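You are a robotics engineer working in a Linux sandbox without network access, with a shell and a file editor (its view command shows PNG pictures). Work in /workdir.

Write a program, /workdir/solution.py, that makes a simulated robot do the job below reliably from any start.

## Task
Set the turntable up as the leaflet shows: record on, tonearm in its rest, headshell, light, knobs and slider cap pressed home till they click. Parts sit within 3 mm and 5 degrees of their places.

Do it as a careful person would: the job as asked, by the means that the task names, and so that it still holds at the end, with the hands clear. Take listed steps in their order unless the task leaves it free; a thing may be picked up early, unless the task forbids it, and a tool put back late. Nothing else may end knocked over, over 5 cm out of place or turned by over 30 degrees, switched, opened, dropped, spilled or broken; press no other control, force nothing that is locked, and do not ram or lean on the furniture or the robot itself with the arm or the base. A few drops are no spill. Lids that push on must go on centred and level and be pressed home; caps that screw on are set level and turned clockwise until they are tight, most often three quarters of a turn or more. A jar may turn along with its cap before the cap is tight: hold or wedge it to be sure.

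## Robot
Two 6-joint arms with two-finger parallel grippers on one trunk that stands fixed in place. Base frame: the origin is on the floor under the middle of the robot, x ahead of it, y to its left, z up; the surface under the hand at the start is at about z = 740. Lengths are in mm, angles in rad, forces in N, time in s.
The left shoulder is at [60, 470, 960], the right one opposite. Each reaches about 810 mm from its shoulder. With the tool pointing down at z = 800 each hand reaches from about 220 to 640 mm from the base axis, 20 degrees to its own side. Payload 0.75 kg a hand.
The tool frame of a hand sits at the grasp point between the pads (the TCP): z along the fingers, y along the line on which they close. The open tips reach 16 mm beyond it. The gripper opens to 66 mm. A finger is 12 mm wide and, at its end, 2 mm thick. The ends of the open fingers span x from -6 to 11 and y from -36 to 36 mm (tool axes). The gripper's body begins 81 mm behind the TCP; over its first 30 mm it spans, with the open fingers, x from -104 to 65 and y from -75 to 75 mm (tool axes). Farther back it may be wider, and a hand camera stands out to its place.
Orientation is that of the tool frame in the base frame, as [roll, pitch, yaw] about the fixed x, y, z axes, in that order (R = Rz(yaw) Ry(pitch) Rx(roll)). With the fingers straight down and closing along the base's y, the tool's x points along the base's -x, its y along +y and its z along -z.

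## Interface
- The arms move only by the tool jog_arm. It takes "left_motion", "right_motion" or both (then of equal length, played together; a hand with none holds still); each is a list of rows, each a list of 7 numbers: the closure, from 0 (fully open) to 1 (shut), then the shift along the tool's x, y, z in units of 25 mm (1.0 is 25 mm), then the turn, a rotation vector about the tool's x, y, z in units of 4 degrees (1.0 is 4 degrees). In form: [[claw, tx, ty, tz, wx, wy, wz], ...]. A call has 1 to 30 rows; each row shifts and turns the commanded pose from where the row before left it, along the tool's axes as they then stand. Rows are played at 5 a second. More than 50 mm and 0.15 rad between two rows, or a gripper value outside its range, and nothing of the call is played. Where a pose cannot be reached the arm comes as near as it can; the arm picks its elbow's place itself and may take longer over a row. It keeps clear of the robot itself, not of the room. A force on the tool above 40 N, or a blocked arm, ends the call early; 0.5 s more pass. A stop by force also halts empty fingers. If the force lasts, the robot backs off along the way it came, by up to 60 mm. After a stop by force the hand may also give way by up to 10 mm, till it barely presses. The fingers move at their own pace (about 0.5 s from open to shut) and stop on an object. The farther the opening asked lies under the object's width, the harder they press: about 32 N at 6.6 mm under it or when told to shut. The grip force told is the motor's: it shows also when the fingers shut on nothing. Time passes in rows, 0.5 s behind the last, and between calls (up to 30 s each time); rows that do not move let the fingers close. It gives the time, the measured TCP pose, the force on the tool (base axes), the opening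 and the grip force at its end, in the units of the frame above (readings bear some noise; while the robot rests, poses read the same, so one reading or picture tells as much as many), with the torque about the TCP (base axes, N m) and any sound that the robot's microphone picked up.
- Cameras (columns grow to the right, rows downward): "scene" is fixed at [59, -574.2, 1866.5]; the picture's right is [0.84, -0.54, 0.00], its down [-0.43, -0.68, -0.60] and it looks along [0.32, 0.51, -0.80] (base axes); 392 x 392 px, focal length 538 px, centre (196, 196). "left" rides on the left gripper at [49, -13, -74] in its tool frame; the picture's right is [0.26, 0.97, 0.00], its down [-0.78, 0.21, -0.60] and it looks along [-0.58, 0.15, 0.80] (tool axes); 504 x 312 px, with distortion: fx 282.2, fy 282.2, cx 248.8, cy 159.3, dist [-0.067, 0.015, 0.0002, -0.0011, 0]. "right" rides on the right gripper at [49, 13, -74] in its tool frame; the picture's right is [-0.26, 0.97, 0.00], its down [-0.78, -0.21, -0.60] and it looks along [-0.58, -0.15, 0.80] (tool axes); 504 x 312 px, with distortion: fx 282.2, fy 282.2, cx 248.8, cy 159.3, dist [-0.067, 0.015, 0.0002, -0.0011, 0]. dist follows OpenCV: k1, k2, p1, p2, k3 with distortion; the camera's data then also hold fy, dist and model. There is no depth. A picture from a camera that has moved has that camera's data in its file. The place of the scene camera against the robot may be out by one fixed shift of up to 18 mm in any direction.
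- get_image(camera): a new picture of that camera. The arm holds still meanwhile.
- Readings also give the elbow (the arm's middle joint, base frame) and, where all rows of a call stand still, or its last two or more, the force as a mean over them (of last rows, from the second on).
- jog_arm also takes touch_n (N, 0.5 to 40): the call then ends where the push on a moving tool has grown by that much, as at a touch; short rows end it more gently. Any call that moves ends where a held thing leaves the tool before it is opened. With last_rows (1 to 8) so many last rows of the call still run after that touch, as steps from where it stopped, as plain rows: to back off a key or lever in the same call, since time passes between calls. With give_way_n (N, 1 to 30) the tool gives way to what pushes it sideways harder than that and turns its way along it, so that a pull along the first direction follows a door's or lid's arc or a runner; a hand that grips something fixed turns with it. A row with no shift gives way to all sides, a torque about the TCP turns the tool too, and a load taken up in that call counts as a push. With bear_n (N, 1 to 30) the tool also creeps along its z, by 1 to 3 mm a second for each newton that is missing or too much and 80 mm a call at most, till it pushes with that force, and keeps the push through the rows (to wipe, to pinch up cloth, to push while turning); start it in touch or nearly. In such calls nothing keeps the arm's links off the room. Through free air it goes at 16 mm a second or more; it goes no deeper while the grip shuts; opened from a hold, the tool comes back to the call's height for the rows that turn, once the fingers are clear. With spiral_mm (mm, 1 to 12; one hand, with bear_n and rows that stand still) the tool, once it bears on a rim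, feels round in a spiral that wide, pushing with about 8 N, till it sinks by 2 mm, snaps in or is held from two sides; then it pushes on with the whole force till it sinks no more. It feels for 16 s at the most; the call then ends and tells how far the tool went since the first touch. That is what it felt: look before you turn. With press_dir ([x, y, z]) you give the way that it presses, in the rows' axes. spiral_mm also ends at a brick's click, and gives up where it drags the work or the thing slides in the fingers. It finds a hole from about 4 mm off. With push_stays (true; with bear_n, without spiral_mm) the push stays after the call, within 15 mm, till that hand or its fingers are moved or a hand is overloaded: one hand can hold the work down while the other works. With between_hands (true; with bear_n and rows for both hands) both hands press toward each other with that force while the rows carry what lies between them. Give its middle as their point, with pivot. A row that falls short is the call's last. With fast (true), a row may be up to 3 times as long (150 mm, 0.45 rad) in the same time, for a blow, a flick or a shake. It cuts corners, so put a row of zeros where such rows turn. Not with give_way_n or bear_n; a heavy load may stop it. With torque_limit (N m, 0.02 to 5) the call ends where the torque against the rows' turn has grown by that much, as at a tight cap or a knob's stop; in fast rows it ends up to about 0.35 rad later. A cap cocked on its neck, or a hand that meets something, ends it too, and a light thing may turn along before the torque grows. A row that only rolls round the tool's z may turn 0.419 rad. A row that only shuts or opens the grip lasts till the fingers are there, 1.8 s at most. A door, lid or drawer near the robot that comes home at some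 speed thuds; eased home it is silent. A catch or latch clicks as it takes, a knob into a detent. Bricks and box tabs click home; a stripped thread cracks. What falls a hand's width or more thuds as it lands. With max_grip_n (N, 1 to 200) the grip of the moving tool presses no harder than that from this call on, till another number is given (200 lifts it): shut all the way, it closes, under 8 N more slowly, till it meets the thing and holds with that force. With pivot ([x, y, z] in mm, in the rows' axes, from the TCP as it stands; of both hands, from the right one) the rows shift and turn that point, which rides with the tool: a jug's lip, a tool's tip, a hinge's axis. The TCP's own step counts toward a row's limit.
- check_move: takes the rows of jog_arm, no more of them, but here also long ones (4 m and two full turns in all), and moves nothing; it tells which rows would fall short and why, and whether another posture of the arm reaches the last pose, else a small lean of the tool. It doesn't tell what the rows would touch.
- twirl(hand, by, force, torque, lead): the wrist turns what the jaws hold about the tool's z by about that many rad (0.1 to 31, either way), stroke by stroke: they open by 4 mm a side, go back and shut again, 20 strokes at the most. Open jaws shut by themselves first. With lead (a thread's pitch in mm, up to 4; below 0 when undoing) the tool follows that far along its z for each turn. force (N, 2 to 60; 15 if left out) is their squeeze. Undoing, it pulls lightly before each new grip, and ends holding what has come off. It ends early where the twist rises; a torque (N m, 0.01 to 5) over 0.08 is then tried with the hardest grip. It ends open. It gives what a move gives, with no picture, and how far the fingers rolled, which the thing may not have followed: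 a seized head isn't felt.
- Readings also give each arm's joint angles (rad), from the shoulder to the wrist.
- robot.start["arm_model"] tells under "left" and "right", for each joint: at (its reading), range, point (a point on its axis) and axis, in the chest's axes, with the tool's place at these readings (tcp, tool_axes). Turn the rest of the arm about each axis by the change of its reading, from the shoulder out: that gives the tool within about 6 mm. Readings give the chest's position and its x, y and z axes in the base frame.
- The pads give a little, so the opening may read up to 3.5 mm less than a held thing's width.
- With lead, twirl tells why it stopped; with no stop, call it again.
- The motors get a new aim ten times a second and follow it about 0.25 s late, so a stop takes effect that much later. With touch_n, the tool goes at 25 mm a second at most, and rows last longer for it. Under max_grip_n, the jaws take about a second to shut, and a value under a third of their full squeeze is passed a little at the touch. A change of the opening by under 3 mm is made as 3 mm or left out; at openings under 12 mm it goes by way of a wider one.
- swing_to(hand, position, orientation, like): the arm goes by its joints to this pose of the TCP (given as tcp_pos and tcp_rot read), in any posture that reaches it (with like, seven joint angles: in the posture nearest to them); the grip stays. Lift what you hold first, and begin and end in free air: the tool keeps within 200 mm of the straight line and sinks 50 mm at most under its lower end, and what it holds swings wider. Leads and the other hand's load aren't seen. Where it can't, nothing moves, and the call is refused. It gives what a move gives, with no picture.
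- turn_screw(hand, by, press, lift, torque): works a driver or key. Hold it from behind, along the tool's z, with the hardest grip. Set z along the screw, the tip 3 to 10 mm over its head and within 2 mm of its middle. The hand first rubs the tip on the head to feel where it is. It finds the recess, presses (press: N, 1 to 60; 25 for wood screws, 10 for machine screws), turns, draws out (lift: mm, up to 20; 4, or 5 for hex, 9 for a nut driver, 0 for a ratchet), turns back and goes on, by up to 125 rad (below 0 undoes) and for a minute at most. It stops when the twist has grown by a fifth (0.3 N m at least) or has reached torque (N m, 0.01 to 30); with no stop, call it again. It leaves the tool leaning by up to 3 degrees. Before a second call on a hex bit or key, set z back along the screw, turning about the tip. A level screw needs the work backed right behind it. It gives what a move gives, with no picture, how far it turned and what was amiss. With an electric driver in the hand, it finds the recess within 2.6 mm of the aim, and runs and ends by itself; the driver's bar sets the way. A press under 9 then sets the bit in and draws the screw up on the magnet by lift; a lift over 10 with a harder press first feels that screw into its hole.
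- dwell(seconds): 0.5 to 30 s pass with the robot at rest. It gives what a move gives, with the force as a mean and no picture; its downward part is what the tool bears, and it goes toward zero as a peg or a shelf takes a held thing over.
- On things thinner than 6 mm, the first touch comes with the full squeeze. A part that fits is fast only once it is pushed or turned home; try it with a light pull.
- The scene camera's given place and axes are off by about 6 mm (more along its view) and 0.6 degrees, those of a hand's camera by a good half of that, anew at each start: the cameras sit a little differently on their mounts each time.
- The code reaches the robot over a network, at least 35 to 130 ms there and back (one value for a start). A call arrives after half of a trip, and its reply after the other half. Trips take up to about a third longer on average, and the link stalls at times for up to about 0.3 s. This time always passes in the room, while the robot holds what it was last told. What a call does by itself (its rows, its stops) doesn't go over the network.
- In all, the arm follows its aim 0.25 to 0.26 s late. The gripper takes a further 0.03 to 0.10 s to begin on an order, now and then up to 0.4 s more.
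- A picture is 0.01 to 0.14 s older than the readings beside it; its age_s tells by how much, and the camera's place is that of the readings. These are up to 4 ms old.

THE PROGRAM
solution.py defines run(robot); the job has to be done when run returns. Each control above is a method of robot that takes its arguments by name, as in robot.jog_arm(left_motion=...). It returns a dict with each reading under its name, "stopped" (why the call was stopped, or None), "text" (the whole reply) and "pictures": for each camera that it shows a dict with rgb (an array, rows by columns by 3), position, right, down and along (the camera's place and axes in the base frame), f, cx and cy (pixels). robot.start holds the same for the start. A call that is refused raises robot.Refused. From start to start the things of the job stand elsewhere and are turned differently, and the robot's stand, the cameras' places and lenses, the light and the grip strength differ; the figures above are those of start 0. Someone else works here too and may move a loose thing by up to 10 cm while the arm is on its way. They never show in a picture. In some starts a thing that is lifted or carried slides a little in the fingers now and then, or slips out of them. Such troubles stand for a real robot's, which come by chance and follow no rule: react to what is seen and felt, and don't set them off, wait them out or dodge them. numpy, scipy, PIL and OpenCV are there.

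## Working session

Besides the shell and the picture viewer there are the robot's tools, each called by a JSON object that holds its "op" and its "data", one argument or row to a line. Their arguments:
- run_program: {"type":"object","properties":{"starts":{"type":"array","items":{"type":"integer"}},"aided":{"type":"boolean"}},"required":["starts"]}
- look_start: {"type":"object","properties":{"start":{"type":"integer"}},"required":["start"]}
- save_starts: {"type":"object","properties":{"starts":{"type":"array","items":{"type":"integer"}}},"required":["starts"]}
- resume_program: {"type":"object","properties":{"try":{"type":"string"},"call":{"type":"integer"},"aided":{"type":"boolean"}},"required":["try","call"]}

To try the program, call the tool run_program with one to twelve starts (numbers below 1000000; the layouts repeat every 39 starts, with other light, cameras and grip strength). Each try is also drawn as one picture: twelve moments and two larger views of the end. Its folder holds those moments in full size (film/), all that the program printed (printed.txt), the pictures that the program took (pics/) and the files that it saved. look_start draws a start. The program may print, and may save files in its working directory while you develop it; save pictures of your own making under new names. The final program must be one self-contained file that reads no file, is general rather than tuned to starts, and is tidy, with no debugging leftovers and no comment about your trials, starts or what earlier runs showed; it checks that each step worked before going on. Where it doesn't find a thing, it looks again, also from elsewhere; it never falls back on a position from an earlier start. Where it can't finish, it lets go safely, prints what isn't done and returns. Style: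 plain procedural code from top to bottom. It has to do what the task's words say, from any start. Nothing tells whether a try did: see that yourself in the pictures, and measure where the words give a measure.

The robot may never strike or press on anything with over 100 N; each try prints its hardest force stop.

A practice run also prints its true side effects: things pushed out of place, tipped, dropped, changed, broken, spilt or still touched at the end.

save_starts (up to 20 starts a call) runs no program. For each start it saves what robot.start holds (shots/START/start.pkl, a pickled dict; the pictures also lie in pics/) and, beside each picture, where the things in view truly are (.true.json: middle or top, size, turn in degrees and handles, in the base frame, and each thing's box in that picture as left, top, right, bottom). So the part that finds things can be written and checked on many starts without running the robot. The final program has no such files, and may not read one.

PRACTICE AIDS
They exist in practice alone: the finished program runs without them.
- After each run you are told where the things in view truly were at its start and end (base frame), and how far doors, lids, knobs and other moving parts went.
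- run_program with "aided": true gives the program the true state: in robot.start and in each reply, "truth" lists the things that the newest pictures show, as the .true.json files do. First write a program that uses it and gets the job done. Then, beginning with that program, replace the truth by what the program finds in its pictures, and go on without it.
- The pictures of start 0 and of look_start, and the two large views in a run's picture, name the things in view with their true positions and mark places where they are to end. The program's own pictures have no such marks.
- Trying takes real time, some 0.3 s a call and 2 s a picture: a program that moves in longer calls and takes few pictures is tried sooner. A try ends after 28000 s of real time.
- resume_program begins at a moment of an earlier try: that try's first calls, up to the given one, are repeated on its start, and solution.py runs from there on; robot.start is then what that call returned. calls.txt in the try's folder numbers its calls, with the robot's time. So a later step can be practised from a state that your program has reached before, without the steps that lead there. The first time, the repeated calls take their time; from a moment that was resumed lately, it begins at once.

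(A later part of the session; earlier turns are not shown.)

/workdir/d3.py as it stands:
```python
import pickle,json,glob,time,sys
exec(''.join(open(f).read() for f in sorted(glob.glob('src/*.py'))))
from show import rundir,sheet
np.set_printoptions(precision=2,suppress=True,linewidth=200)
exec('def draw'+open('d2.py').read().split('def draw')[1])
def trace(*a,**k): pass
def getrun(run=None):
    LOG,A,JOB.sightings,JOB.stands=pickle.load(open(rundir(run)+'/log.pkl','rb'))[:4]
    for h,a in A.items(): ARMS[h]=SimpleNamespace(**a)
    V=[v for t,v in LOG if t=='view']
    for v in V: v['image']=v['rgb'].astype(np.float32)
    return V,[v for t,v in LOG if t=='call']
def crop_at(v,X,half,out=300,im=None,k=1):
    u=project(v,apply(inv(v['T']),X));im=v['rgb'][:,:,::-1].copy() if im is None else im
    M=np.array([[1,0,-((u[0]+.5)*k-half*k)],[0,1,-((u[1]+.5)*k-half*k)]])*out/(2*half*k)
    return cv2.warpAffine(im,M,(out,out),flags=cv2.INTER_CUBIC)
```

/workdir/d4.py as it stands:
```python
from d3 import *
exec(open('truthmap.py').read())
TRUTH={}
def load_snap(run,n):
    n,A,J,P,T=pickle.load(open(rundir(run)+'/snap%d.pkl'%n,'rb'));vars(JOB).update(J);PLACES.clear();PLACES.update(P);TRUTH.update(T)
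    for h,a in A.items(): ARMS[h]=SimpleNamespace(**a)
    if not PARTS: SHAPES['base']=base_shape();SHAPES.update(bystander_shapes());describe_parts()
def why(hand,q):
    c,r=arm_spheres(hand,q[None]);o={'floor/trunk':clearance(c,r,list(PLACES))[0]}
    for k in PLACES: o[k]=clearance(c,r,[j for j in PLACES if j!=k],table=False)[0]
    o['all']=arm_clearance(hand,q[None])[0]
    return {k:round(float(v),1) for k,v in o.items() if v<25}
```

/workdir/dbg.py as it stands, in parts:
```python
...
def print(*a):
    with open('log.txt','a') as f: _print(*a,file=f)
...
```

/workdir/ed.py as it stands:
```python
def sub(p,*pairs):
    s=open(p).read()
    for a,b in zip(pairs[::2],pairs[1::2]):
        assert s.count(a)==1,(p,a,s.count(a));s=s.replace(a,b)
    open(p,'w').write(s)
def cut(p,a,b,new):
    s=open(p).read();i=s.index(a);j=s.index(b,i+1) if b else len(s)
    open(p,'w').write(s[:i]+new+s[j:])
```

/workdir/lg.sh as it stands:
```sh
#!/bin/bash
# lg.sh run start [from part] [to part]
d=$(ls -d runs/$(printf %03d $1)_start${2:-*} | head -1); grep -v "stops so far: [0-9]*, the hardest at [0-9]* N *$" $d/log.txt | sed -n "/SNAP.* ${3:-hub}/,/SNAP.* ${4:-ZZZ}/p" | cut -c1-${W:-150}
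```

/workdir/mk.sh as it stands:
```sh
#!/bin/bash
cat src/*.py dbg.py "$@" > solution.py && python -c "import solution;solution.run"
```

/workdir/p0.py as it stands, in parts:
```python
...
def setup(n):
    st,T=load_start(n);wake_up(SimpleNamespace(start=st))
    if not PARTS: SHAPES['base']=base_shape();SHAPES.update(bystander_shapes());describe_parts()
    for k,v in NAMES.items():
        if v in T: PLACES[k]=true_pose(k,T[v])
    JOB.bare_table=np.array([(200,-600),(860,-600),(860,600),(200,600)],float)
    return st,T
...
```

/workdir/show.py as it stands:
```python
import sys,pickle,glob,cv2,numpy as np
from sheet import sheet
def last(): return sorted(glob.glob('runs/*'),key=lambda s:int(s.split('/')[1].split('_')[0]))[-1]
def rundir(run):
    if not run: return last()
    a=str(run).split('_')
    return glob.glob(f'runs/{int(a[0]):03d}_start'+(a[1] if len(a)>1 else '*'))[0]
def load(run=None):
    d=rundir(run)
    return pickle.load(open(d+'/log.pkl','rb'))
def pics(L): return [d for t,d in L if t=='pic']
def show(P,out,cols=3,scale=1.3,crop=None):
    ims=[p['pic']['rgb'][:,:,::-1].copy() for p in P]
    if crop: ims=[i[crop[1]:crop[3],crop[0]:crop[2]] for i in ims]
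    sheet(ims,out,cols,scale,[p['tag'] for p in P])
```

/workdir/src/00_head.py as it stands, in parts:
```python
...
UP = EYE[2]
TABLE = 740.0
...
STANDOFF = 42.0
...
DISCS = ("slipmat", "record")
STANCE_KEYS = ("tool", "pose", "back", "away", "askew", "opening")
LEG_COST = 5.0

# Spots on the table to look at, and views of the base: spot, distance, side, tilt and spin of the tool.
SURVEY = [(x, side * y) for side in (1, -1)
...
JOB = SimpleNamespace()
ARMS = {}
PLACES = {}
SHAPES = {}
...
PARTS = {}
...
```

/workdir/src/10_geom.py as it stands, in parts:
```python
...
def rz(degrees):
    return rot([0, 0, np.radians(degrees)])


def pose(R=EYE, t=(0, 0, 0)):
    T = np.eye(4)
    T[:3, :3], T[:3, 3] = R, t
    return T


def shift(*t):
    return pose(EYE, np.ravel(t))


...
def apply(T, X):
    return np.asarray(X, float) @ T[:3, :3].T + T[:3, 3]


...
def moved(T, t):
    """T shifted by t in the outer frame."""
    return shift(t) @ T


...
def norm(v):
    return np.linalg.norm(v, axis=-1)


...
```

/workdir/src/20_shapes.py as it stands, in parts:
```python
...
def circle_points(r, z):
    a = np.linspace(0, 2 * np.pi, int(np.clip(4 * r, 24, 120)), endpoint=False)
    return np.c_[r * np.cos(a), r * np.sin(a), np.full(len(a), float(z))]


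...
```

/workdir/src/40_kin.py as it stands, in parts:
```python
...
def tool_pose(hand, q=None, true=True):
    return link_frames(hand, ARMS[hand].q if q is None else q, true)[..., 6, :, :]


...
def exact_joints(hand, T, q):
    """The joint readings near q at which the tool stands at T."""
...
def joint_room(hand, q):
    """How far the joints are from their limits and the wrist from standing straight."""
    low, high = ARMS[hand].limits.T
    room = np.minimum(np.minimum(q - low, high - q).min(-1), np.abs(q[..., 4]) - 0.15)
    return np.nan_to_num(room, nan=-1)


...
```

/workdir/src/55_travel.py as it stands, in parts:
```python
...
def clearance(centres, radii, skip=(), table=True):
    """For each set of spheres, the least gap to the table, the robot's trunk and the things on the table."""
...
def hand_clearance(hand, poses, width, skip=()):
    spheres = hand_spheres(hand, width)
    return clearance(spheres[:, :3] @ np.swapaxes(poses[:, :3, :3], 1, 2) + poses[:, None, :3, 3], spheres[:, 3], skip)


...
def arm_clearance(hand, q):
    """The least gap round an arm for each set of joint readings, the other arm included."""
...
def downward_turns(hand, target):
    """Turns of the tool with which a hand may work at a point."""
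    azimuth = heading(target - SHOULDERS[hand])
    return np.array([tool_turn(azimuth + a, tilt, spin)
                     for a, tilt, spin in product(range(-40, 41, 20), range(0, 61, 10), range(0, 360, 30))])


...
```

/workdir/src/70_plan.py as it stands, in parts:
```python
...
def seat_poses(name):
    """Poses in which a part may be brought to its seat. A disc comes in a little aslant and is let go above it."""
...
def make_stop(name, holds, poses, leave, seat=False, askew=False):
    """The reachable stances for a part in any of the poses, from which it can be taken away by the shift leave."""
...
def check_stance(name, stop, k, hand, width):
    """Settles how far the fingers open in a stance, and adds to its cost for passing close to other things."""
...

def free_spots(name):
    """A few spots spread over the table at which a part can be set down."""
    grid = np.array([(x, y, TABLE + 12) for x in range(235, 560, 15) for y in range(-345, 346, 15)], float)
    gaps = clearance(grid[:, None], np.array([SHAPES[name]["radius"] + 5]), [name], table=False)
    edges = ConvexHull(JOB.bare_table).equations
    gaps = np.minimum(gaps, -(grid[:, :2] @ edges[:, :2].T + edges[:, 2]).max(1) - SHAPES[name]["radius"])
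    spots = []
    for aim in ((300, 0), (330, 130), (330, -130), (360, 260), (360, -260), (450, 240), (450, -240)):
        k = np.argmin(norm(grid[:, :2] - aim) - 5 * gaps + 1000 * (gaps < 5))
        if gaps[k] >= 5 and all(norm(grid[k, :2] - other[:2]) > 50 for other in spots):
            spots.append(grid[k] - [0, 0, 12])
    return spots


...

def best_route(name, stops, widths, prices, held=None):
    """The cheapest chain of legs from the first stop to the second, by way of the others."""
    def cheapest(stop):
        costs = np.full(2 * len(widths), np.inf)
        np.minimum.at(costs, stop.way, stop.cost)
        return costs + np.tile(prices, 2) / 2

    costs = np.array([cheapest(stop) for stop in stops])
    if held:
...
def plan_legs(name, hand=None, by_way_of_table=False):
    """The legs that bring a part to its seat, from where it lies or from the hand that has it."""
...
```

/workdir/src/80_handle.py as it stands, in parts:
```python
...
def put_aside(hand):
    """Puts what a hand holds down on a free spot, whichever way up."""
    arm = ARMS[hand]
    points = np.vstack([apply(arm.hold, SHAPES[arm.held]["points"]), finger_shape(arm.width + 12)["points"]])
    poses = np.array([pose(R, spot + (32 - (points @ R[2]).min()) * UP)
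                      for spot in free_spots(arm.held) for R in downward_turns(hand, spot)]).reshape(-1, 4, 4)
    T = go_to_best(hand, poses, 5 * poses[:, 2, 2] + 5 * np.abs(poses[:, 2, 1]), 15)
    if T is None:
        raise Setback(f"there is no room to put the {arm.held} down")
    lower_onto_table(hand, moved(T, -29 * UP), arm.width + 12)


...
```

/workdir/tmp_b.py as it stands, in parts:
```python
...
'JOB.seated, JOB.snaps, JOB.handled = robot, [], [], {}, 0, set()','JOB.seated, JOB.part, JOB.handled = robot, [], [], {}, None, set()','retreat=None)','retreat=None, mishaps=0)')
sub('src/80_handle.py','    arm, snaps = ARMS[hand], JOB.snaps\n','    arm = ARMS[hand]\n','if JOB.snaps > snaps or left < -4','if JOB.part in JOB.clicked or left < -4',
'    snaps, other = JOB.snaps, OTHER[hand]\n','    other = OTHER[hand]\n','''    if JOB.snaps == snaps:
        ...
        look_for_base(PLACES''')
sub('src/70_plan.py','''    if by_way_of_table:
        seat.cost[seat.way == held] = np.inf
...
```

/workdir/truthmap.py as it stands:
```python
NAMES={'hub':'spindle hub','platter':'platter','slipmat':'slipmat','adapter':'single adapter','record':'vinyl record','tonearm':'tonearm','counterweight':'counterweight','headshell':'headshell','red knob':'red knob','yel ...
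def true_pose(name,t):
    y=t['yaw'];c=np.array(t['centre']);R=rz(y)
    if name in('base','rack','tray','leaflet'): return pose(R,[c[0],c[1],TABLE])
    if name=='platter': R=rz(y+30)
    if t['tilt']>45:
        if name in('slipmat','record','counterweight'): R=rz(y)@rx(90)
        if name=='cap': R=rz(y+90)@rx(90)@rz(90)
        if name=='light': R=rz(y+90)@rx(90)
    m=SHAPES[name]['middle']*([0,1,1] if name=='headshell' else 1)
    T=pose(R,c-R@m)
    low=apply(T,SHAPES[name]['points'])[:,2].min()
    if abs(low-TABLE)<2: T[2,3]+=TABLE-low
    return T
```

```bash
cd /workdir; tail -3 o1.txt | cut -c1-400; cat > p2.py <<'EOF'
from p0 import *
def upto(n,name):
    setup(n)
    for k in PARTS:
        if k==name: break
        PLACES[k]=PLACES['base']@PARTS[k].seat
def diag(name,stop,label,N=400):
    part=PARTS[name];nh=len(part.widths);o=np.argsort(stop.cost)[:N];c0=stop.cost.copy()
    for k in o: check_stance(name,stop,k,list(ARMS)[stop.way[k]//nh],part.widths[stop.way[k]%nh])
    ok=o[np.isfinite(stop.cost[o])]
    print('  ',label,'stances',len(stop.way),'free',len(ok),'of',len(o),'best %.1f'%(stop.cost[ok].min() if len(ok) else 99),'hands',set((stop.way[ok]//nh).tolist()))
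    if len(o) and not len(ok):
        for k in o[:3]:
            T=stop.tool[k];hand=list(ARMS)[stop.way[k]//nh];w=part.widths[stop.way[k]%nh]+8
            path=np.array([T @ shift(0, 0, -back) for back in (0, 10, 24, STANDOFF)] + [moved(T, stop.leave)])
            print('      ',hand,'z',T[:3,2],'y',T[:3,1],{j:round(float(g),1) for j in ['table',*PLACES] if j!=name for g in [hand_clearance(hand,path,w,[i for i in PLACES if i!=j]).min()] if g<2})
if __name__=='__main__':
  for a in sys.argv[1:]:
    n,name=a.split(':');name=[k for k in ['hub','platter','slipmat','adapter','record','tonearm','counterweight','headshell','red knob','yellow knob','blue knob','cap','light'] if k.startswith(name)][0]
    upto(int(n),name);part=PARTS[name];lift=UP*(42 if name in DISCS else 22)
    print(n,name,'at',PLACES[name][:3,3].round(),'z',PLACES[name][:3,2],'seat',(PLACES['base']@part.seat)[:3,3].round())
    diag(name,make_stop(name,part.holds,PLACES[name]@part.turns,lift,askew=True),'start')
    diag(name,make_stop(name,part.holds,seat_poses(name),PLACES["base"][:3, :3] @ part.way * -(part.engaged + part.hover), seat=True),'seat')
EOF
python p2.py 0:light 27:light 24:cap 25:slip 10:coun 26:coun 30:coun 35:coun 5:tone
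```

```text
17 [445. -78.] -90: hub 1 R15/15 | plat 3 L22/22 | slip 3 L0/84 | adap 2 R15/15 | reco 3 L0/84 | tone 0 R7/7 | coun 1 R15/18 | head 0 R0/0 | red  1 R0/0 | yell 1 R7/7 | blue 0 R0/0 | cap 4 R45/45 | ligh 3 R30/60 | 7s
18 [439. 122.] -87: hub 0 L7/7 | plat 1 L0/0 | slip 3 L0/84 | adap 1 L0/0 | reco 4 L10/84 | tone 4 R52/52 | coun 4 R22/45 | head 2 R22/22 | red  2 L30/30 | yell 2 L22/22 | blue 1 R7/7 | cap 4 R38/52 | ligh 4 R38/52 | 8s
19 [415. -16.] -91: hub 1 L7/7 | plat 2 L7/7 | slip 3 L0/84 | adap 2 L7/7 | reco 3 L10/84 | tone 1 R7/7 | coun 1 R7/21 | head 1 R7/7 | red  1 R7/7 | yell 1 R7/7 | blue 1 R15/15 | cap 3 R23/67 | ligh 15 R*24/23+R30/60 | 21s
0 light at [586.  70. 747.] z [0.26 0.97 0.  ] seat [361.  18. 799.]
   start stances 449 free 0 of 400 best 99.0 hands set()
       left z [ 0.48 -0.13 -0.87] y [-0.26 -0.97 -0.  ] {'table': 1.9, 'hub': -19.0, 'platter': -26.4, 'slipmat': -28.4, 'record': -29.6, 'tonearm': 1.9, 'counterweight': 1.9, 'headshell': 1.9, 'red knob': 1.9, 'yellow knob': 1.9, 'blue knob': 1.9, 'cap': 1.9, 'rack': 1.9, 'tray': 1.9, 'base': -15.9, 'adapter': -21.0}
       left z [ 0.62 -0.17 -0.77] y [-0.26 -0.97 -0.  ] {'table': 1.4, 'hub': -23.3, 'platter': -30.1, 'slipmat': -28.2, 'record': -28.8, 'tonearm': 1.4, 'counterweight': 1.4, 'headshell': 1.4, 'red knob': 1.4, 'yellow knob': 1.4, 'blue knob': 1.4, 'cap': 1.4, 'rack': 1.4, 'tray': 1.4, 'base': -30.8, 'adapter': -21.9}
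       left z [ 0.48 -0.13 -0.87] y [0.26 0.97 0.  ] {'table': 1.9, 'hub': 1.9, 'platter': -11.1, 'slipmat': -18.4, 'record': -20.4, 'tonearm': 1.9, 'counterweight': 1.9, 'headshell': 1.9, 'red knob': 1.9, 'yellow knob': 1.9, 'blue knob': 1.9, 'cap': 1.9, 'rack': 1.9, 'tray': 1.9, 'base': -10.0, 'adapter': -5.1}
   seat stances 1885 free 382 of 400 best 0.2 hands {0, 1}
27 light at [575. -50. 747.] z [-0.89 -0.45  0.  ] seat [321. -32. 799.]
   start stances 1139 free 0 of 400 best 99.0 hands set()
       right z [ 0.45  0.23 -0.87] y [ 0.45 -0.89 -0.  ] {'table': 1.9, 'hub': 1.9, 'platter': 1.9, 'slipmat': 1.9, 'adapter': 1.9, 'record': 1.9, 'tonearm': -19.8, 'counterweight': -14.0, 'headshell': 1.9, 'red knob': 1.9, 'yellow knob': -18.2, 'blue knob': 1.9, 'cap': 1.9, 'rack': 1.9, 'tray': 1.9, 'base': -12.0}
       right z [ 0.45  0.23 -0.87] y [-0.45  0.89  0.  ] {'table': 1.9, 'hub': 1.9, 'platter': 1.9, 'slipmat': 1.9, 'adapter': 1.9, 'record': 1.9, 'tonearm': -23.3, 'counterweight': -12.9, 'headshell': 1.9, 'red knob': 1.9, 'yellow knob': 1.9, 'blue knob': 1.9, 'cap': 1.9, 'rack': 1.9, 'tray': 1.9, 'base': -12.0}
       right z [ 0.34  0.17 -0.92] y [ 0.45 -0.89 -0.  ] {'tonearm': -13.9, 'counterweight': -10.4, 'yellow knob': -1.9, 'base': -6.8}
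   seat stances 2013 free 355 of 400 best 0.1 hands {0, 1}
24 cap at [ 673. -171.  747.] z [-0.07 -1.    0.  ] seat [ 444. -167.  789.]
   start stances 438 free 0 of 400 best 99.0 hands set()
       right z [ 0.71 -0.05 -0.71] y [-0.07 -1.    0.  ] {'table': 1.2, 'hub': 1.2, 'platter': 1.2, 'slipmat': 1.2, 'adapter': 1.2, 'record': 1.2, 'tonearm': -18.1, 'counterweight': -17.9, 'headshell': 1.2, 'red knob': -10.5, 'yellow knob': -34.1, 'blue knob': -31.8, 'light': 1.2, 'tray': 1.2, 'base': -44.0}
       right z [ 0.71 -0.05 -0.71] y [-0.07 -1.    0.  ] {'table': 1.2, 'hub': 1.2, 'platter': 1.2, 'slipmat': 1.2, 'adapter': 1.2, 'record': 1.2, 'tonearm': -18.1, 'counterweight': -17.9, 'headshell': 1.2, 'red knob': -10.5, 'yellow knob': -34.1, 'blue knob': -31.8, 'light': 1.2, 'tray': 1.2, 'base': -44.0}
       right z [ 0.61 -0.04 -0.79] y [-0.07 -1.    0.  ] {'table': 1.5, 'hub': 1.5, 'platter': 1.5, 'slipmat': 1.5, 'adapter': 1.5, 'record': 1.5, 'tonearm': -7.6, 'counterweight': -17.1, 'headshell': 1.5, 'red knob': -2.4, 'yellow knob': -31.4, 'blue knob': -22.7, 'light': 1.5, 'tray': 1.5, 'base': -25.4}
   seat stances 126 free 102 of 126 best 0.2 hands {1}
25 slipmat at [485. 407. 832.] z [-0.89  0.45  0.  ] seat [438. -11. 808.]
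   start stances 273 free 240 of 273 best 0.1 hands {0}
   seat stances 406 free 16 of 400 best 3.0 hands {1}
10 counterweight at [ 488. -221.  770.] z [-1.    0.05  0.  ] seat [625.  18. 818.]
   start stances 1055 free 333 of 400 best 0.2 hands {1}
   seat stances 86 free 0 of 86 best 99.0 hands set()
       left z [ 0.76 -0.35 -0.54] y [ 0.11 -0.76  0.64] {'platter': -3.7, 'slipmat': -3.7, 'adapter': -5.0, 'record': -5.5, 'tonearm': -11.1, 'base': -2.7}
       left z [ 0.57 -0.48 -0.66] y [ 0.11 -0.76  0.64] {'hub': 1.8, 'slipmat': -1.4, 'adapter': -0.3, 'record': -3.4}
       left z [ 0.76 -0.35 -0.54] y [ 0.11 -0.76  0.64] {'platter': -3.7, 'slipmat': -3.7, 'adapter': -5.0, 'record': -5.5, 'tonearm': -11.1, 'base': -2.7}
26 counterweight at [ 629. -267.  770.] z [-0.99  0.16  0.  ] seat [664. -42. 818.]
   start stances 842 free 297 of 400 best 0.6 hands {1}
   seat stances 1 free 0 of 1 best 99.0 hands set()
       right z [ 0.84  0.43 -0.32] y [-0.03  0.64  0.77] {'tonearm': -10.1, 'base': -14.1}
30 counterweight at [ 548. -379.  770.] z [-0.78 -0.63  0.  ] seat [690. -98. 818.]
   start stances 1026 free 341 of 400 best 0.2 hands {1}
   seat stances 22 free 0 of 22 best 99.0 hands set()
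       right z [ 0.76  0.57 -0.3 ] y [ 0.03 -0.5  -0.87] {'tonearm': -28.3, 'base': -13.6}
       right z [ 0.84  0.43 -0.32] y [ 0.03 -0.64 -0.77] {'record': 0.2, 'tonearm': -26.7, 'base': -17.9}
       right z [ 0.84  0.48 -0.25] y [ 0.03 -0.5  -0.87] {'record': -0.3, 'tonearm': -26.7, 'base': -19.9}
35 counterweight at [ 558. -274.  770.] z [-0.98 -0.19  0.  ] seat [638.  -2. 818.]
   start stances 790 free 299 of 400 best 0.3 hands {1}
   seat stances 0 free 0 of 0 best 99.0 hands set()
5 tonearm at [ 589. -215.  740.] z [0. 0. 1.] seat [497.  73. 799.]
   start stances 519 free 231 of 400 best 0.5 hands {1}
   seat stances 144 free 136 of 144 best 0.5 hands {0, 1}
```

```bash
cd /workdir; grep SNAP runs/038_start44/log.txt runs/038_start54/log.txt | tr '\n' ' ' | sed 's/runs.038_start//g; s/.log.txt:SNAP//g'; cat > t4.py <<'EOF'
from d4 import *
import d3,p2
from p2 import diag
def tr(tag,name=None,cost=0,legs=(),**k):
    lean=lambda T:np.degrees(np.arccos(-T[2,2]))
    print('%s %.0f'%(name[:4],cost-LEG_COST*len(legs)),'+'.join('%s%s%.0f/%.0f'%(l.hand[0].upper(),'*'*int(l.start.askew),lean(l.start.tool),lean(l.end.tool)) for l in legs))
d3.trace=tr
load_snap('38_44',332);name='tonearm';part=PARTS[name];lift=22*UP
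print({k:v[:2,3].round().tolist() for k,v in PLACES.items()})
print(PLACES[name],[TRUTH['tonearm'][k] for k in('centre','yaw')],free_spots(name))
diag(name,make_stop(name,part.holds,PLACES[name]@part.turns,lift,askew=True),'start')
diag(name,make_stop(name,part.holds,seat_poses(name),PLACES["base"][:3, :3] @ part.way * -(part.engaged + part.hover), seat=True),'seat')
print(ConvexHull(JOB.bare_table).points[ConvexHull(JOB.bare_table).vertices].tolist())
EOF
python t4.py
```

```text
44 82 hub 44 128 platter 44 184 slipmat 44 258 adapter 44 296 record 44 332 tonearm 54 75 hub 54 104 platter 54 156 slipmat 54 191 adapter 54 232 record 54 273 tonearm 54 304 counterweight 54 337 headshell 54 405 red knob 54 443 yellow knob 54 478 blue knob 54 507 cap 54 578 light {'base': [555.0, 22.0], 'leaflet': [816.0, -99.0], 'red knob': [354.0, 76.0], 'cap': [315.0, -13.0], 'rack': [636.0, 313.0], 'tray': [597.0, -291.0], 'tonearm': [589.0, -215.0], 'counterweight': [573.0, -288.0], 'headshell': [435.0, -190.0], 'yellow knob': [424.0, -299.0], 'blue knob': [345.0, -127.0], 'light': [486.0, -336.0], 'hub': [552.0, -44.0], 'platter': [551.0, -44.0], 'slipmat': [549.0, -43.0], 'adapter': [550.0, -43.0], 'record': [550.0, -43.0]}
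[[   0.01    1.     -0.    589.2 ]
 [  -1.      0.01    0.   -215.36]
 [   0.      0.      1.    740.42]
 [   0.      0.      0.      1.  ]] [[564.0, -215.0, 753.0], -89.0] [array([385., 270., 740.]), array([445., 285., 740.])]
   start stances 512 free 232 of 400 best 0.5 hands {1}
   seat stances 132 free 122 of 132 best 0.4 hands {0, 1}
[[280.0, 590.0], [270.0, 340.0], [270.0, -570.0], [780.0, -570.0], [890.0, -530.0], [890.0, 540.0], [800.0, 580.0], [700.0, 590.0]]
```

```bash
cd /workdir; cat > /tmp/e.py <<'EOF'
from ed import *
cut('src/70_plan.py','def free_spots(','def best_route(','''def free_spots(name, footprint):
    """A few spots spread over the table round which the points of a part's footprint are free."""
    footprint = footprint[np.unique(np.round(footprint[:, :2] / 10), axis=0, return_index=True)[1]] * [1, 1, 0]
    grid = np.array(list(product(range(235, 580, 15), range(-345, 346, 15), [TABLE])), float)
    points, edges = grid[:, None] + footprint + 12 * UP, ConvexHull(JOB.bare_table).equations
    gaps = np.minimum(clearance(points, 8, [name], table=False),
                      -(points[..., :2] @ edges[:, :2].T + edges[:, 2]).max((1, 2)))
    spots = []
    for aim in STAGING_AIMS:
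        k = np.argmin(norm(grid[:, :2] - aim) - 5 * gaps + 1000 * (gaps < 5))
        if gaps[k] >= 5 and all(norm(grid[k] - other) > 50 for other in spots):
            spots.append(grid[k])
    return spots


def staging_poses(name):
    """Poses in which a part can be set down, to be taken anew."""
    form = SHAPES[name]
    for rest in () if name in DISCS else form["rests"]:
        centred = moved(rest, -(rest[:3, :3] @ form["middle"]) * [1, 1, 0])
        for turn in range(0, 360, 360 if form["order"] > 6 and abs(rest[2, 2]) > 0.9 else 30):
            T = pose(rz(turn)) @ centred
            yield from (moved(T, spot) for spot in free_spots(name, apply(T, form["points"])))


''')
sub('src/00_head.py','LEG_COST = 5.0\n','LEG_COST = 5.0\nSTAGING_AIMS = [(300, 0), (330, 130), (330, -130), (360, 260), (360, -260), (450, 240), (450, -240)]\n')
sub('src/80_handle.py','''    poses = np.array([pose(R, spot + (32 - (points @ R[2]).min()) * UP)
                      for spot in free_spots(arm.held) for R in downward_turns(hand, spot)]).reshape(-1, 4, 4)
''','''    spots = free_spots(arm.held, np.vstack([circle_points(share * SHAPES[arm.held]["radius"], 0) for share in (0.4, 1)]))
    middle = apply(arm.hold, SHAPES[arm.held]["middle"])
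    poses = np.array([pose(R, spot - R @ middle * [1, 1, 0] + (32 - (points @ R[2]).min()) * UP)
                      for spot in spots for R in downward_turns(hand, spot)]).reshape(-1, 4, 4)
''')
EOF
python /tmp/e.py; ./mk.sh; cat > p3.py <<'EOF'
from p2 import *
import d3
last=[0]
def tr(tag,name,cost,legs):
    lean=lambda T:np.degrees(np.arccos(-T[2,2]))
    last[0]='%.0f'%(cost-LEG_COST)+''.join(l.hand[0].upper() for l in legs)
d3.trace=tr
ALL=['hub','platter','slipmat','adapter','record','tonearm','counterweight','headshell','red knob','yellow knob','blue knob','cap','light']
for a in sys.argv[1:]:
    n,name=a.split(':');name=[k for k in ALL if k.startswith(name)][0]
    upto(int(n),name);B=PLACES['base'].copy();print(a,B[:2,3])
    for yaw in (0,):
      o=[]
      for d in [None,*range(0,360,45)]:
        v=np.zeros(3) if d is None else rz(d)@[42,0,0]
        PLACES['base']=shift(v)@B@pose(rz(yaw));on=ALL[:ALL.index(name)]
        for k in on: PLACES[k]=PLACES['base']@PARTS[k].seat
        rim=apply(PLACES['base'],[(x,y,12) for x in range(-160,161,8) for y in range(-110,111,10)])
        g=clearance(rim[None],0,['base',*on],table=False)[0]
        if g<3: o.append('%s:hit'%d);continue
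        try: plan_legs(name)
        except Setback: pass
        o.append('%s:%s'%(d,last[0]))
      print('   yaw',yaw,*o,flush=True)
EOF
(python p3.py 0:light 27:light 24:cap 5:tone 19:light > o1.txt 2>&1 &); python p3.py 25:slip 25:rec 10:coun 26:coun 30:coun 35:coun 11:coun 38:coun 14:head 5:head 36:light; sleep 100; cat o1.txt
```

```text
25:slip [448.  53.]
   yaw 0 None:inf 0:3L 45:3L 90:inf 135:inf 180:hit 225:hit 270:hit 315:hit
25:rec [448.  53.]
   yaw 0 None:inf 0:3L 45:3L 90:inf 135:inf 180:hit 225:hit 270:hit 315:hit
10:coun [540.  65.]
   yaw 0 None:inf 0:inf 45:inf 90:16RL 135:15RL 180:5R 225:4R 270:5R 315:inf
26:coun [583.  12.]
   yaw 0 None:inf 0:inf 45:inf 90:inf 135:inf 180:hit 225:4R 270:5R 315:inf
30:coun [609. -44.]
   yaw 0 None:inf 0:inf 45:inf 90:inf 135:6R 180:4R 225:3R 270:5R 315:inf
35:coun [560.  56.]
   yaw 0 None:inf 0:inf 45:inf 90:inf 135:17RL 180:hit 225:hit 270:6R 315:hit
11:coun [541. 132.]
   yaw 0 None:15RL 0:30RL 45:16RL 90:14RL 135:14RL 180:14RL 225:15RL 270:29RL 315:inf
38:coun [546. 123.]
   yaw 0 None:15RL 0:30RL 45:16RL 90:14RL 135:14RL 180:hit 225:5R 270:8R 315:inf
14:head [469. -47.]
   yaw 0 None:17R 0:inf 45:13RL 90:10RL 135:9RL 180:hit 225:3R 270:3R 315:17R
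5:head [554.  22.]
   yaw 0 None:22RL 0:inf 45:22RL 90:9RL 135:8RL 180:11RL 225:hit 270:inf 315:inf
36:light [535. -20.]
   yaw 0 None:18RR 0:18RR 45:18RL 90:18RL 135:18RR 180:18RR 225:18RR 270:18RR 315:18RR
0:light [445.  23.]
   yaw 0 None:inf 0:hit 45:hit 90:hit 135:11L 180:11L 225:11L 270:inf 315:hit
27:light [405. -25.]
   yaw 0 None:inf 0:hit 45:hit 90:16RR 135:12RR 180:13RR 225:13RR 270:14RR 315:hit
24:cap [524. -41.]
   yaw 0 None:inf 0:hit 45:hit 90:11R 135:11R 180:11R 225:inf 270:inf 315:hit
5:tone [554.  22.]
   yaw 0 None:7RL 0:8RL 45:7RL 90:7RL 135:6RL 180:7RL 225:hit 270:12RL 315:9RL
19:light [415. -16.]
   yaw 0 None:20RR 0:hit 45:inf 90:hit 135:4R 180:4R 225:7R 270:20RR 315:inf
```

```bash
cd /workdir; W=150 ./lg.sh 38 54 light | grep -v "call " | head -24; cat > t4.py <<'EOF'
from d4 import *
import d3
V,C=getrun('38_54');A={h:ARMS[h] for h in ARMS}
load_snap('38_54',578)
c=[c for c in C if c['n']<=588][-1]
for h in ARMS: ARMS[h].q=np.delete(c['r'][h+'_joint angles'],2);print(h,ARMS[h].q,tool_pose(h)[:3,3],why(h,ARMS[h].q))
print({k:v[:3,3].round().tolist() for k,v in PLACES.items()})
leg=plan_legs('light')[0];h=leg.hand;s=leg.start;ARMS[h].width=s.opening
g=exact_joints(h,s.tool@shift(0,0,-STANDOFF),s.back);print(h,s.tool,g,why(h,g),s.opening)
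for L in (0.12,.25,.45,.7):
  for w in ((0, -1, 0.5, 0, 0, 0), (0, -1, 0, 0, 0, 0), (0, -1, 1, 0, 0, 0)):
    print(L,w,arm_clearance(h,np.linspace(g,g+L*np.array(w),6)).round(),joint_room(h,g+L*np.array(w)))
EOF
python t4.py
```

```text
SNAP 578 light
 584  908 light v99 support 0.87 count 104 surprise 1.1
 584  908 light v99 support 0.56 count 103 surprise 2.1
 587  913 light v100 support 0.89 count 101 surprise 1.1
 587  913 light v100 support 0.57 count 106 surprise 1.8
 587  913 ends votes [98.0 35.2]
 587  913 PLAN light 3.7 R23/67(cam above)
 588  915 SETBACK why Setback('no clear way for the arm')
 588  915 PLAN light 3.7 R23/67(cam above)
 589  916 SETBACK why Setback('no clear way for the arm')
 589  916 PLAN light 3.7 R23/67(cam above)
 590  918 SETBACK why Setback('no clear way for the arm')
 590  918 PLAN light 3.7 R23/67(cam above)
 591  920 SETBACK why Setback('no clear way for the arm')
 591  920 PLAN light 3.7 R23/67(cam above)
 592  922 SETBACK why Setback('no clear way for the arm')
 592  922 PLAN light 3.7 R23/67(cam above)
 593  924 SETBACK why Setback('no clear way for the arm')
 593  924 PLAN light 3.7 R23/67(cam above)
 594  926 SETBACK why Setback('no clear way for the arm')
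 594  926 PLAN light 3.7 R23/67(cam above)
 595  928 SETBACK why Setback('no clear way for the arm')
 595  928 PLAN light 3.7 R23/67(cam above)
 596  930 SETBACK why Setback('no clear way for the arm')
left [-0.1  -0.56  1.75  0.    1.46 -2.6 ] [ 313.52  499.24 1179.62] {}
right [ 0.93  0.14  2.22 -0.06  0.66  1.22] [ 265.97 -190.7   842.39] {}
{'base': [542.0, -19.0, 740.0], 'tray': [497.0, -325.0, 741.0], 'light': [330.0, -203.0, 747.0], 'rack': [560.0, 271.0, 742.0], 'leaflet': [824.0, -49.0, 740.0], 'hub': [557.0, 43.0, 788.0], 'platter': [556.0, 44.0, 793.0], 'slipmat': [556.0, 45.0, 807.0], 'adapter': [556.0, 45.0, 810.0], 'record': [555.0, 45.0, 811.0], 'tonearm': [591.0, -78.0, 798.0], 'counterweight': [619.0, -79.0, 818.0], 'headshell': [490.0, -75.0, 818.0], 'red knob': [611.0, -146.0, 790.0], 'yellow knob': [562.0, -146.0, 790.0], 'blue knob': [512.0, -144.0, 789.0], 'cap': [460.0, -142.0, 790.0]}
right [[  -0.9     0.2     0.38  305.73]
 [   0.19    0.98   -0.08 -197.99]
 [  -0.38   -0.     -0.92  760.23]
 [   0.      0.      0.      1.  ]] [ 1.06  0.33  2.18 -0.69  0.68  1.85] {'floor/trunk': 2.7, 'base': 2.7, 'tray': 2.7, 'light': 2.7, 'rack': 2.7, 'leaflet': 2.7, 'hub': 2.7, 'platter': 2.7, 'slipmat': 2.7, 'adapter': 2.7, 'record': 2.7, 'tonearm': 2.7, 'counterweight': 2.7, 'headshell': 2.7, 'red knob': 2.7, 'yellow knob': 2.7, 'blue knob': 2.7, 'cap': 2.7, 'all': 2.7} 29.7
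0.12 (0, -1, 0.5, 0, 0, 0) [  3. -12. -28. -43. -54. -59.] 0.5292181898860506
0.12 (0, -1, 0, 0, 0, 0) [  3. -12. -28. -43. -54. -59.] 0.5292181898860506
0.12 (0, -1, 1, 0, 0, 0) [  3. -12. -28. -43. -54. -59.] 0.5292181898860506
0.25 (0, -1, 0.5, 0, 0, 0) [  3. -29. -56. -55. -49. -59.] 0.5292181898860506
0.25 (0, -1, 0, 0, 0, 0) [  3. -29. -56. -55. -42. -59.] 0.5292181898860506
0.25 (0, -1, 1, 0, 0, 0) [  3. -29. -56. -55. -55. -56.] 0.5292181898860506
0.45 (0, -1, 0.5, 0, 0, 0) [  3. -52. -40. -55. -59. -38.] 0.5292181898860506
0.45 (0, -1, 0, 0, 0, 0) [  3. -52. -40. -59. -43. -54.] 0.5292181898860506
0.45 (0, -1, 1, 0, 0, 0) [  3. -52. -45. -47. -51. -54.] 0.47777197082440725
0.7 (0, -1, 0.5, 0, 0, 0) [  3. -58. -51. -47. -49. -56.] 0.5292181898860506
0.7 (0, -1, 0, 0, 0, 0) [  3. -58. -57. -60. -54. -28.] 0.5292181898860506
0.7 (0, -1, 1, 0, 0, 0) [  3. -58. -44. -59. -47. -42.] 0.2277719708244077
```

```bash
cd /workdir; python - <<'EOF'
from d4 import *
V,C=getrun('38_47')
T=V[-1]['truth']
for k,t in T.items(): print(k,{a:b for a,b in t.items() if a not in('name','box')})
EOF
grep -h "TRUE" runs/038_start4[27]/printed.txt runs/038_start52/printed.txt runs/038_start4[27]/log.txt runs/038_start52/log.txt | sort | awk '{k=$2$3; if(c[k]++<1 || 1) print}' | awk 'NR%2' | cut -c1-70 | head -45
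```

```text
turntable base {'centre': [496.0, 24.0, 780.0], 'size': [320.0, 220.0, 81.0], 'yaw': -97.0, 'tilt': 0, 'foot_top_z': [740.0, 821.0]}
spindle hub {'centre': [515.0, 86.0, 808.0], 'size': [52.0, 52.0, 42.0], 'yaw': 119.0, 'tilt': 0, 'foot_top_z': [787.0, 829.0]}
platter {'centre': [515.0, 86.0, 799.0], 'size': [150.0, 150.0, 15.0], 'yaw': -110.0, 'tilt': 0, 'foot_top_z': [792.0, 807.0]}
slipmat {'centre': [515.0, 86.0, 808.0], 'size': [168.0, 168.0, 2.0], 'yaw': 33.0, 'tilt': 0, 'foot_top_z': [807.0, 809.0]}
single adapter {'centre': [515.0, 86.0, 817.0], 'size': [37.0, 37.0, 16.0], 'yaw': -138.0, 'tilt': 0, 'foot_top_z': [809.0, 825.0]}
vinyl record {'centre': [515.0, 87.0, 810.0], 'size': [175.0, 175.0, 2.0], 'yaw': 38.0, 'tilt': 0, 'foot_top_z': [809.0, 811.0]}
tonearm {'centre': [514.0, -37.0, 810.0], 'size': [28.0, 27.0, 150.0], 'yaw': -96.0, 'tilt': 90, 'foot_top_z': [797.0, 824.0]}
counterweight {'centre': [566.0, -43.0, 816.0], 'size': [28.0, 28.0, 16.0], 'yaw': 84.0, 'tilt': 90, 'foot_top_z': [796.0, 835.0]}
headshell {'centre': [422.0, -27.0, 812.0], 'size': [18.0, 18.0, 56.0], 'yaw': -96.0, 'tilt': 91, 'foot_top_z': [802.0, 822.0]}
target light {'centre': [413.0, 29.0, 813.0], 'size': [14.0, 14.0, 51.0], 'yaw': -162.0, 'tilt': 2, 'foot_top_z': [787.0, 838.0]}
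red knob {'centre': [553.0, -110.0, 797.0], 'size': [21.0, 21.0, 19.0], 'yaw': -22.0, 'tilt': 0, 'foot_top_z': [788.0, 807.0]}
yellow knob {'centre': [504.0, -104.0, 797.0], 'size': [21.0, 21.0, 19.0], 'yaw': 97.0, 'tilt': 0, 'foot_top_z': [788.0, 807.0]}
blue knob {'centre': [454.0, -98.0, 797.0], 'size': [21.0, 21.0, 19.0], 'yaw': -174.0, 'tilt': 0, 'foot_top_z': [788.0, 807.0]}
slider cap {'centre': [402.0, -93.0, 796.0], 'size': [14.0, 22.0, 17.0], 'yaw': -97.0, 'tilt': 0, 'foot_top_z': [788.0, 805.0]}
parts block {'centre': [499.0, -302.0, 750.0], 'size': [60.0, 110.0, 20.0], 'yaw': -78.0, 'tilt': 0, 'foot_top_z': [740.0, 759.0]}
record rack {'centre': [547.0, 325.0, 760.0], 'size': [140.0, 110.0, 40.0], 'yaw': -79.0, 'tilt': 0, 'foot_top_z': [740.0, 780.0]}
leaflet {'centre': [754.0, 58.0, 873.0], 'size': [420.0, 193.0, 265.0], 'yaw': -88.0, 'tilt': 0, 'foot_top_z': [740.0, 1005.0]}
     TRUE adapter [ 0.  0. -1.] tilt 0 yaw -180
     TRUE adapter [ 0.15 -0.7  -1.  ] tilt 0 yaw -39
     TRUE adapter [ 0.3  -0.32 -1.  ] tilt 0 yaw -26
     TRUE blue knob [ 0.   0.  -0.4] tilt 0 yaw -51
     TRUE blue knob [ 0.21  1.18 -0.4 ] tilt 0 yaw -77
     TRUE blue knob [ 0.66 -0.41 -0.4 ] tilt 0 yaw 75
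     TRUE cap [ 0.   0.  -1.5] tilt 0 yaw 0
     TRUE cap [ 0.33  0.5  -1.5 ] tilt 0 yaw 0
     TRUE cap [ 1.58  0.96 -1.5 ] tilt 0 yaw 0
     TRUE counterweight [ 0.   1.  -2.8] tilt 91 yaw 179
     TRUE counterweight [ 0.04 -0.86 -1.8 ] tilt 90 yaw 0
     TRUE counterweight [-1.01  0.09 -2.8 ] tilt 89 yaw 0
     TRUE headshell [ 0.64  0.13 -2.33] tilt 91 yaw 0
     TRUE headshell [ 1.64  0.92 -2.33] tilt 91 yaw 1
     TRUE headshell [-1.    0.15 -2.33] tilt 91 yaw -1
     TRUE hub [ 0.    0.   -1.75] tilt 0 yaw -171
     TRUE hub [ 0.15 -0.7  -1.75] tilt 0 yaw -141
     TRUE hub [ 0.3  -0.32 -1.75] tilt 0 yaw -154
     TRUE light [ 0.37  0.12 -1.8 ] tilt 0 yaw -78
     TRUE light [ 1.13  1.01 -0.8 ] tilt 2 yaw -65
     TRUE light [-0.02  0.   -0.8 ] tilt 0 yaw -5
     TRUE platter [ 0.   0.  -1.5] tilt 0 yaw -9
     TRUE platter [ 0.15 -0.7  -1.5 ] tilt 0 yaw -10
     TRUE platter [ 0.25  0.68 -1.5 ] tilt 0 yaw -51
     TRUE record [-0.64 -1.37 -1.  ] tilt 0 yaw 112
     TRUE record [-0.85 -0.82 -1.  ] tilt 0 yaw 135
     TRUE record [-1.  0. -1.] tilt 180 yaw -41
     TRUE red knob [ 0.   0.  -0.4] tilt 0 yaw -9
     TRUE red knob [ 0.05  0.91 -0.4 ] tilt 0 yaw 75
     TRUE red knob [-0.63  0.66 -0.4 ] tilt 0 yaw -80
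     TRUE slipmat [ 0.  0. -1.] tilt 180 yaw -50
     TRUE slipmat [ 0.15 -0.7  -1.  ] tilt 0 yaw 130
     TRUE slipmat [ 0.3  -0.32 -1.  ] tilt 0 yaw 114
     TRUE tonearm [ 0.    0.5  -2.35] tilt 90 yaw 0
     TRUE tonearm [ 0.35  0.8  -2.35] tilt 90 yaw 1
     TRUE tonearm [-0.23  0.56 -2.35] tilt 90 yaw 0
     TRUE yellow knob [ 0.   0.  -0.4] tilt 0 yaw 124
     TRUE yellow knob [ 0.04 -0.37 -0.4 ] tilt 0 yaw 20
     TRUE yellow knob [ 0.07  1.54 -0.4 ] tilt 0 yaw -166
```

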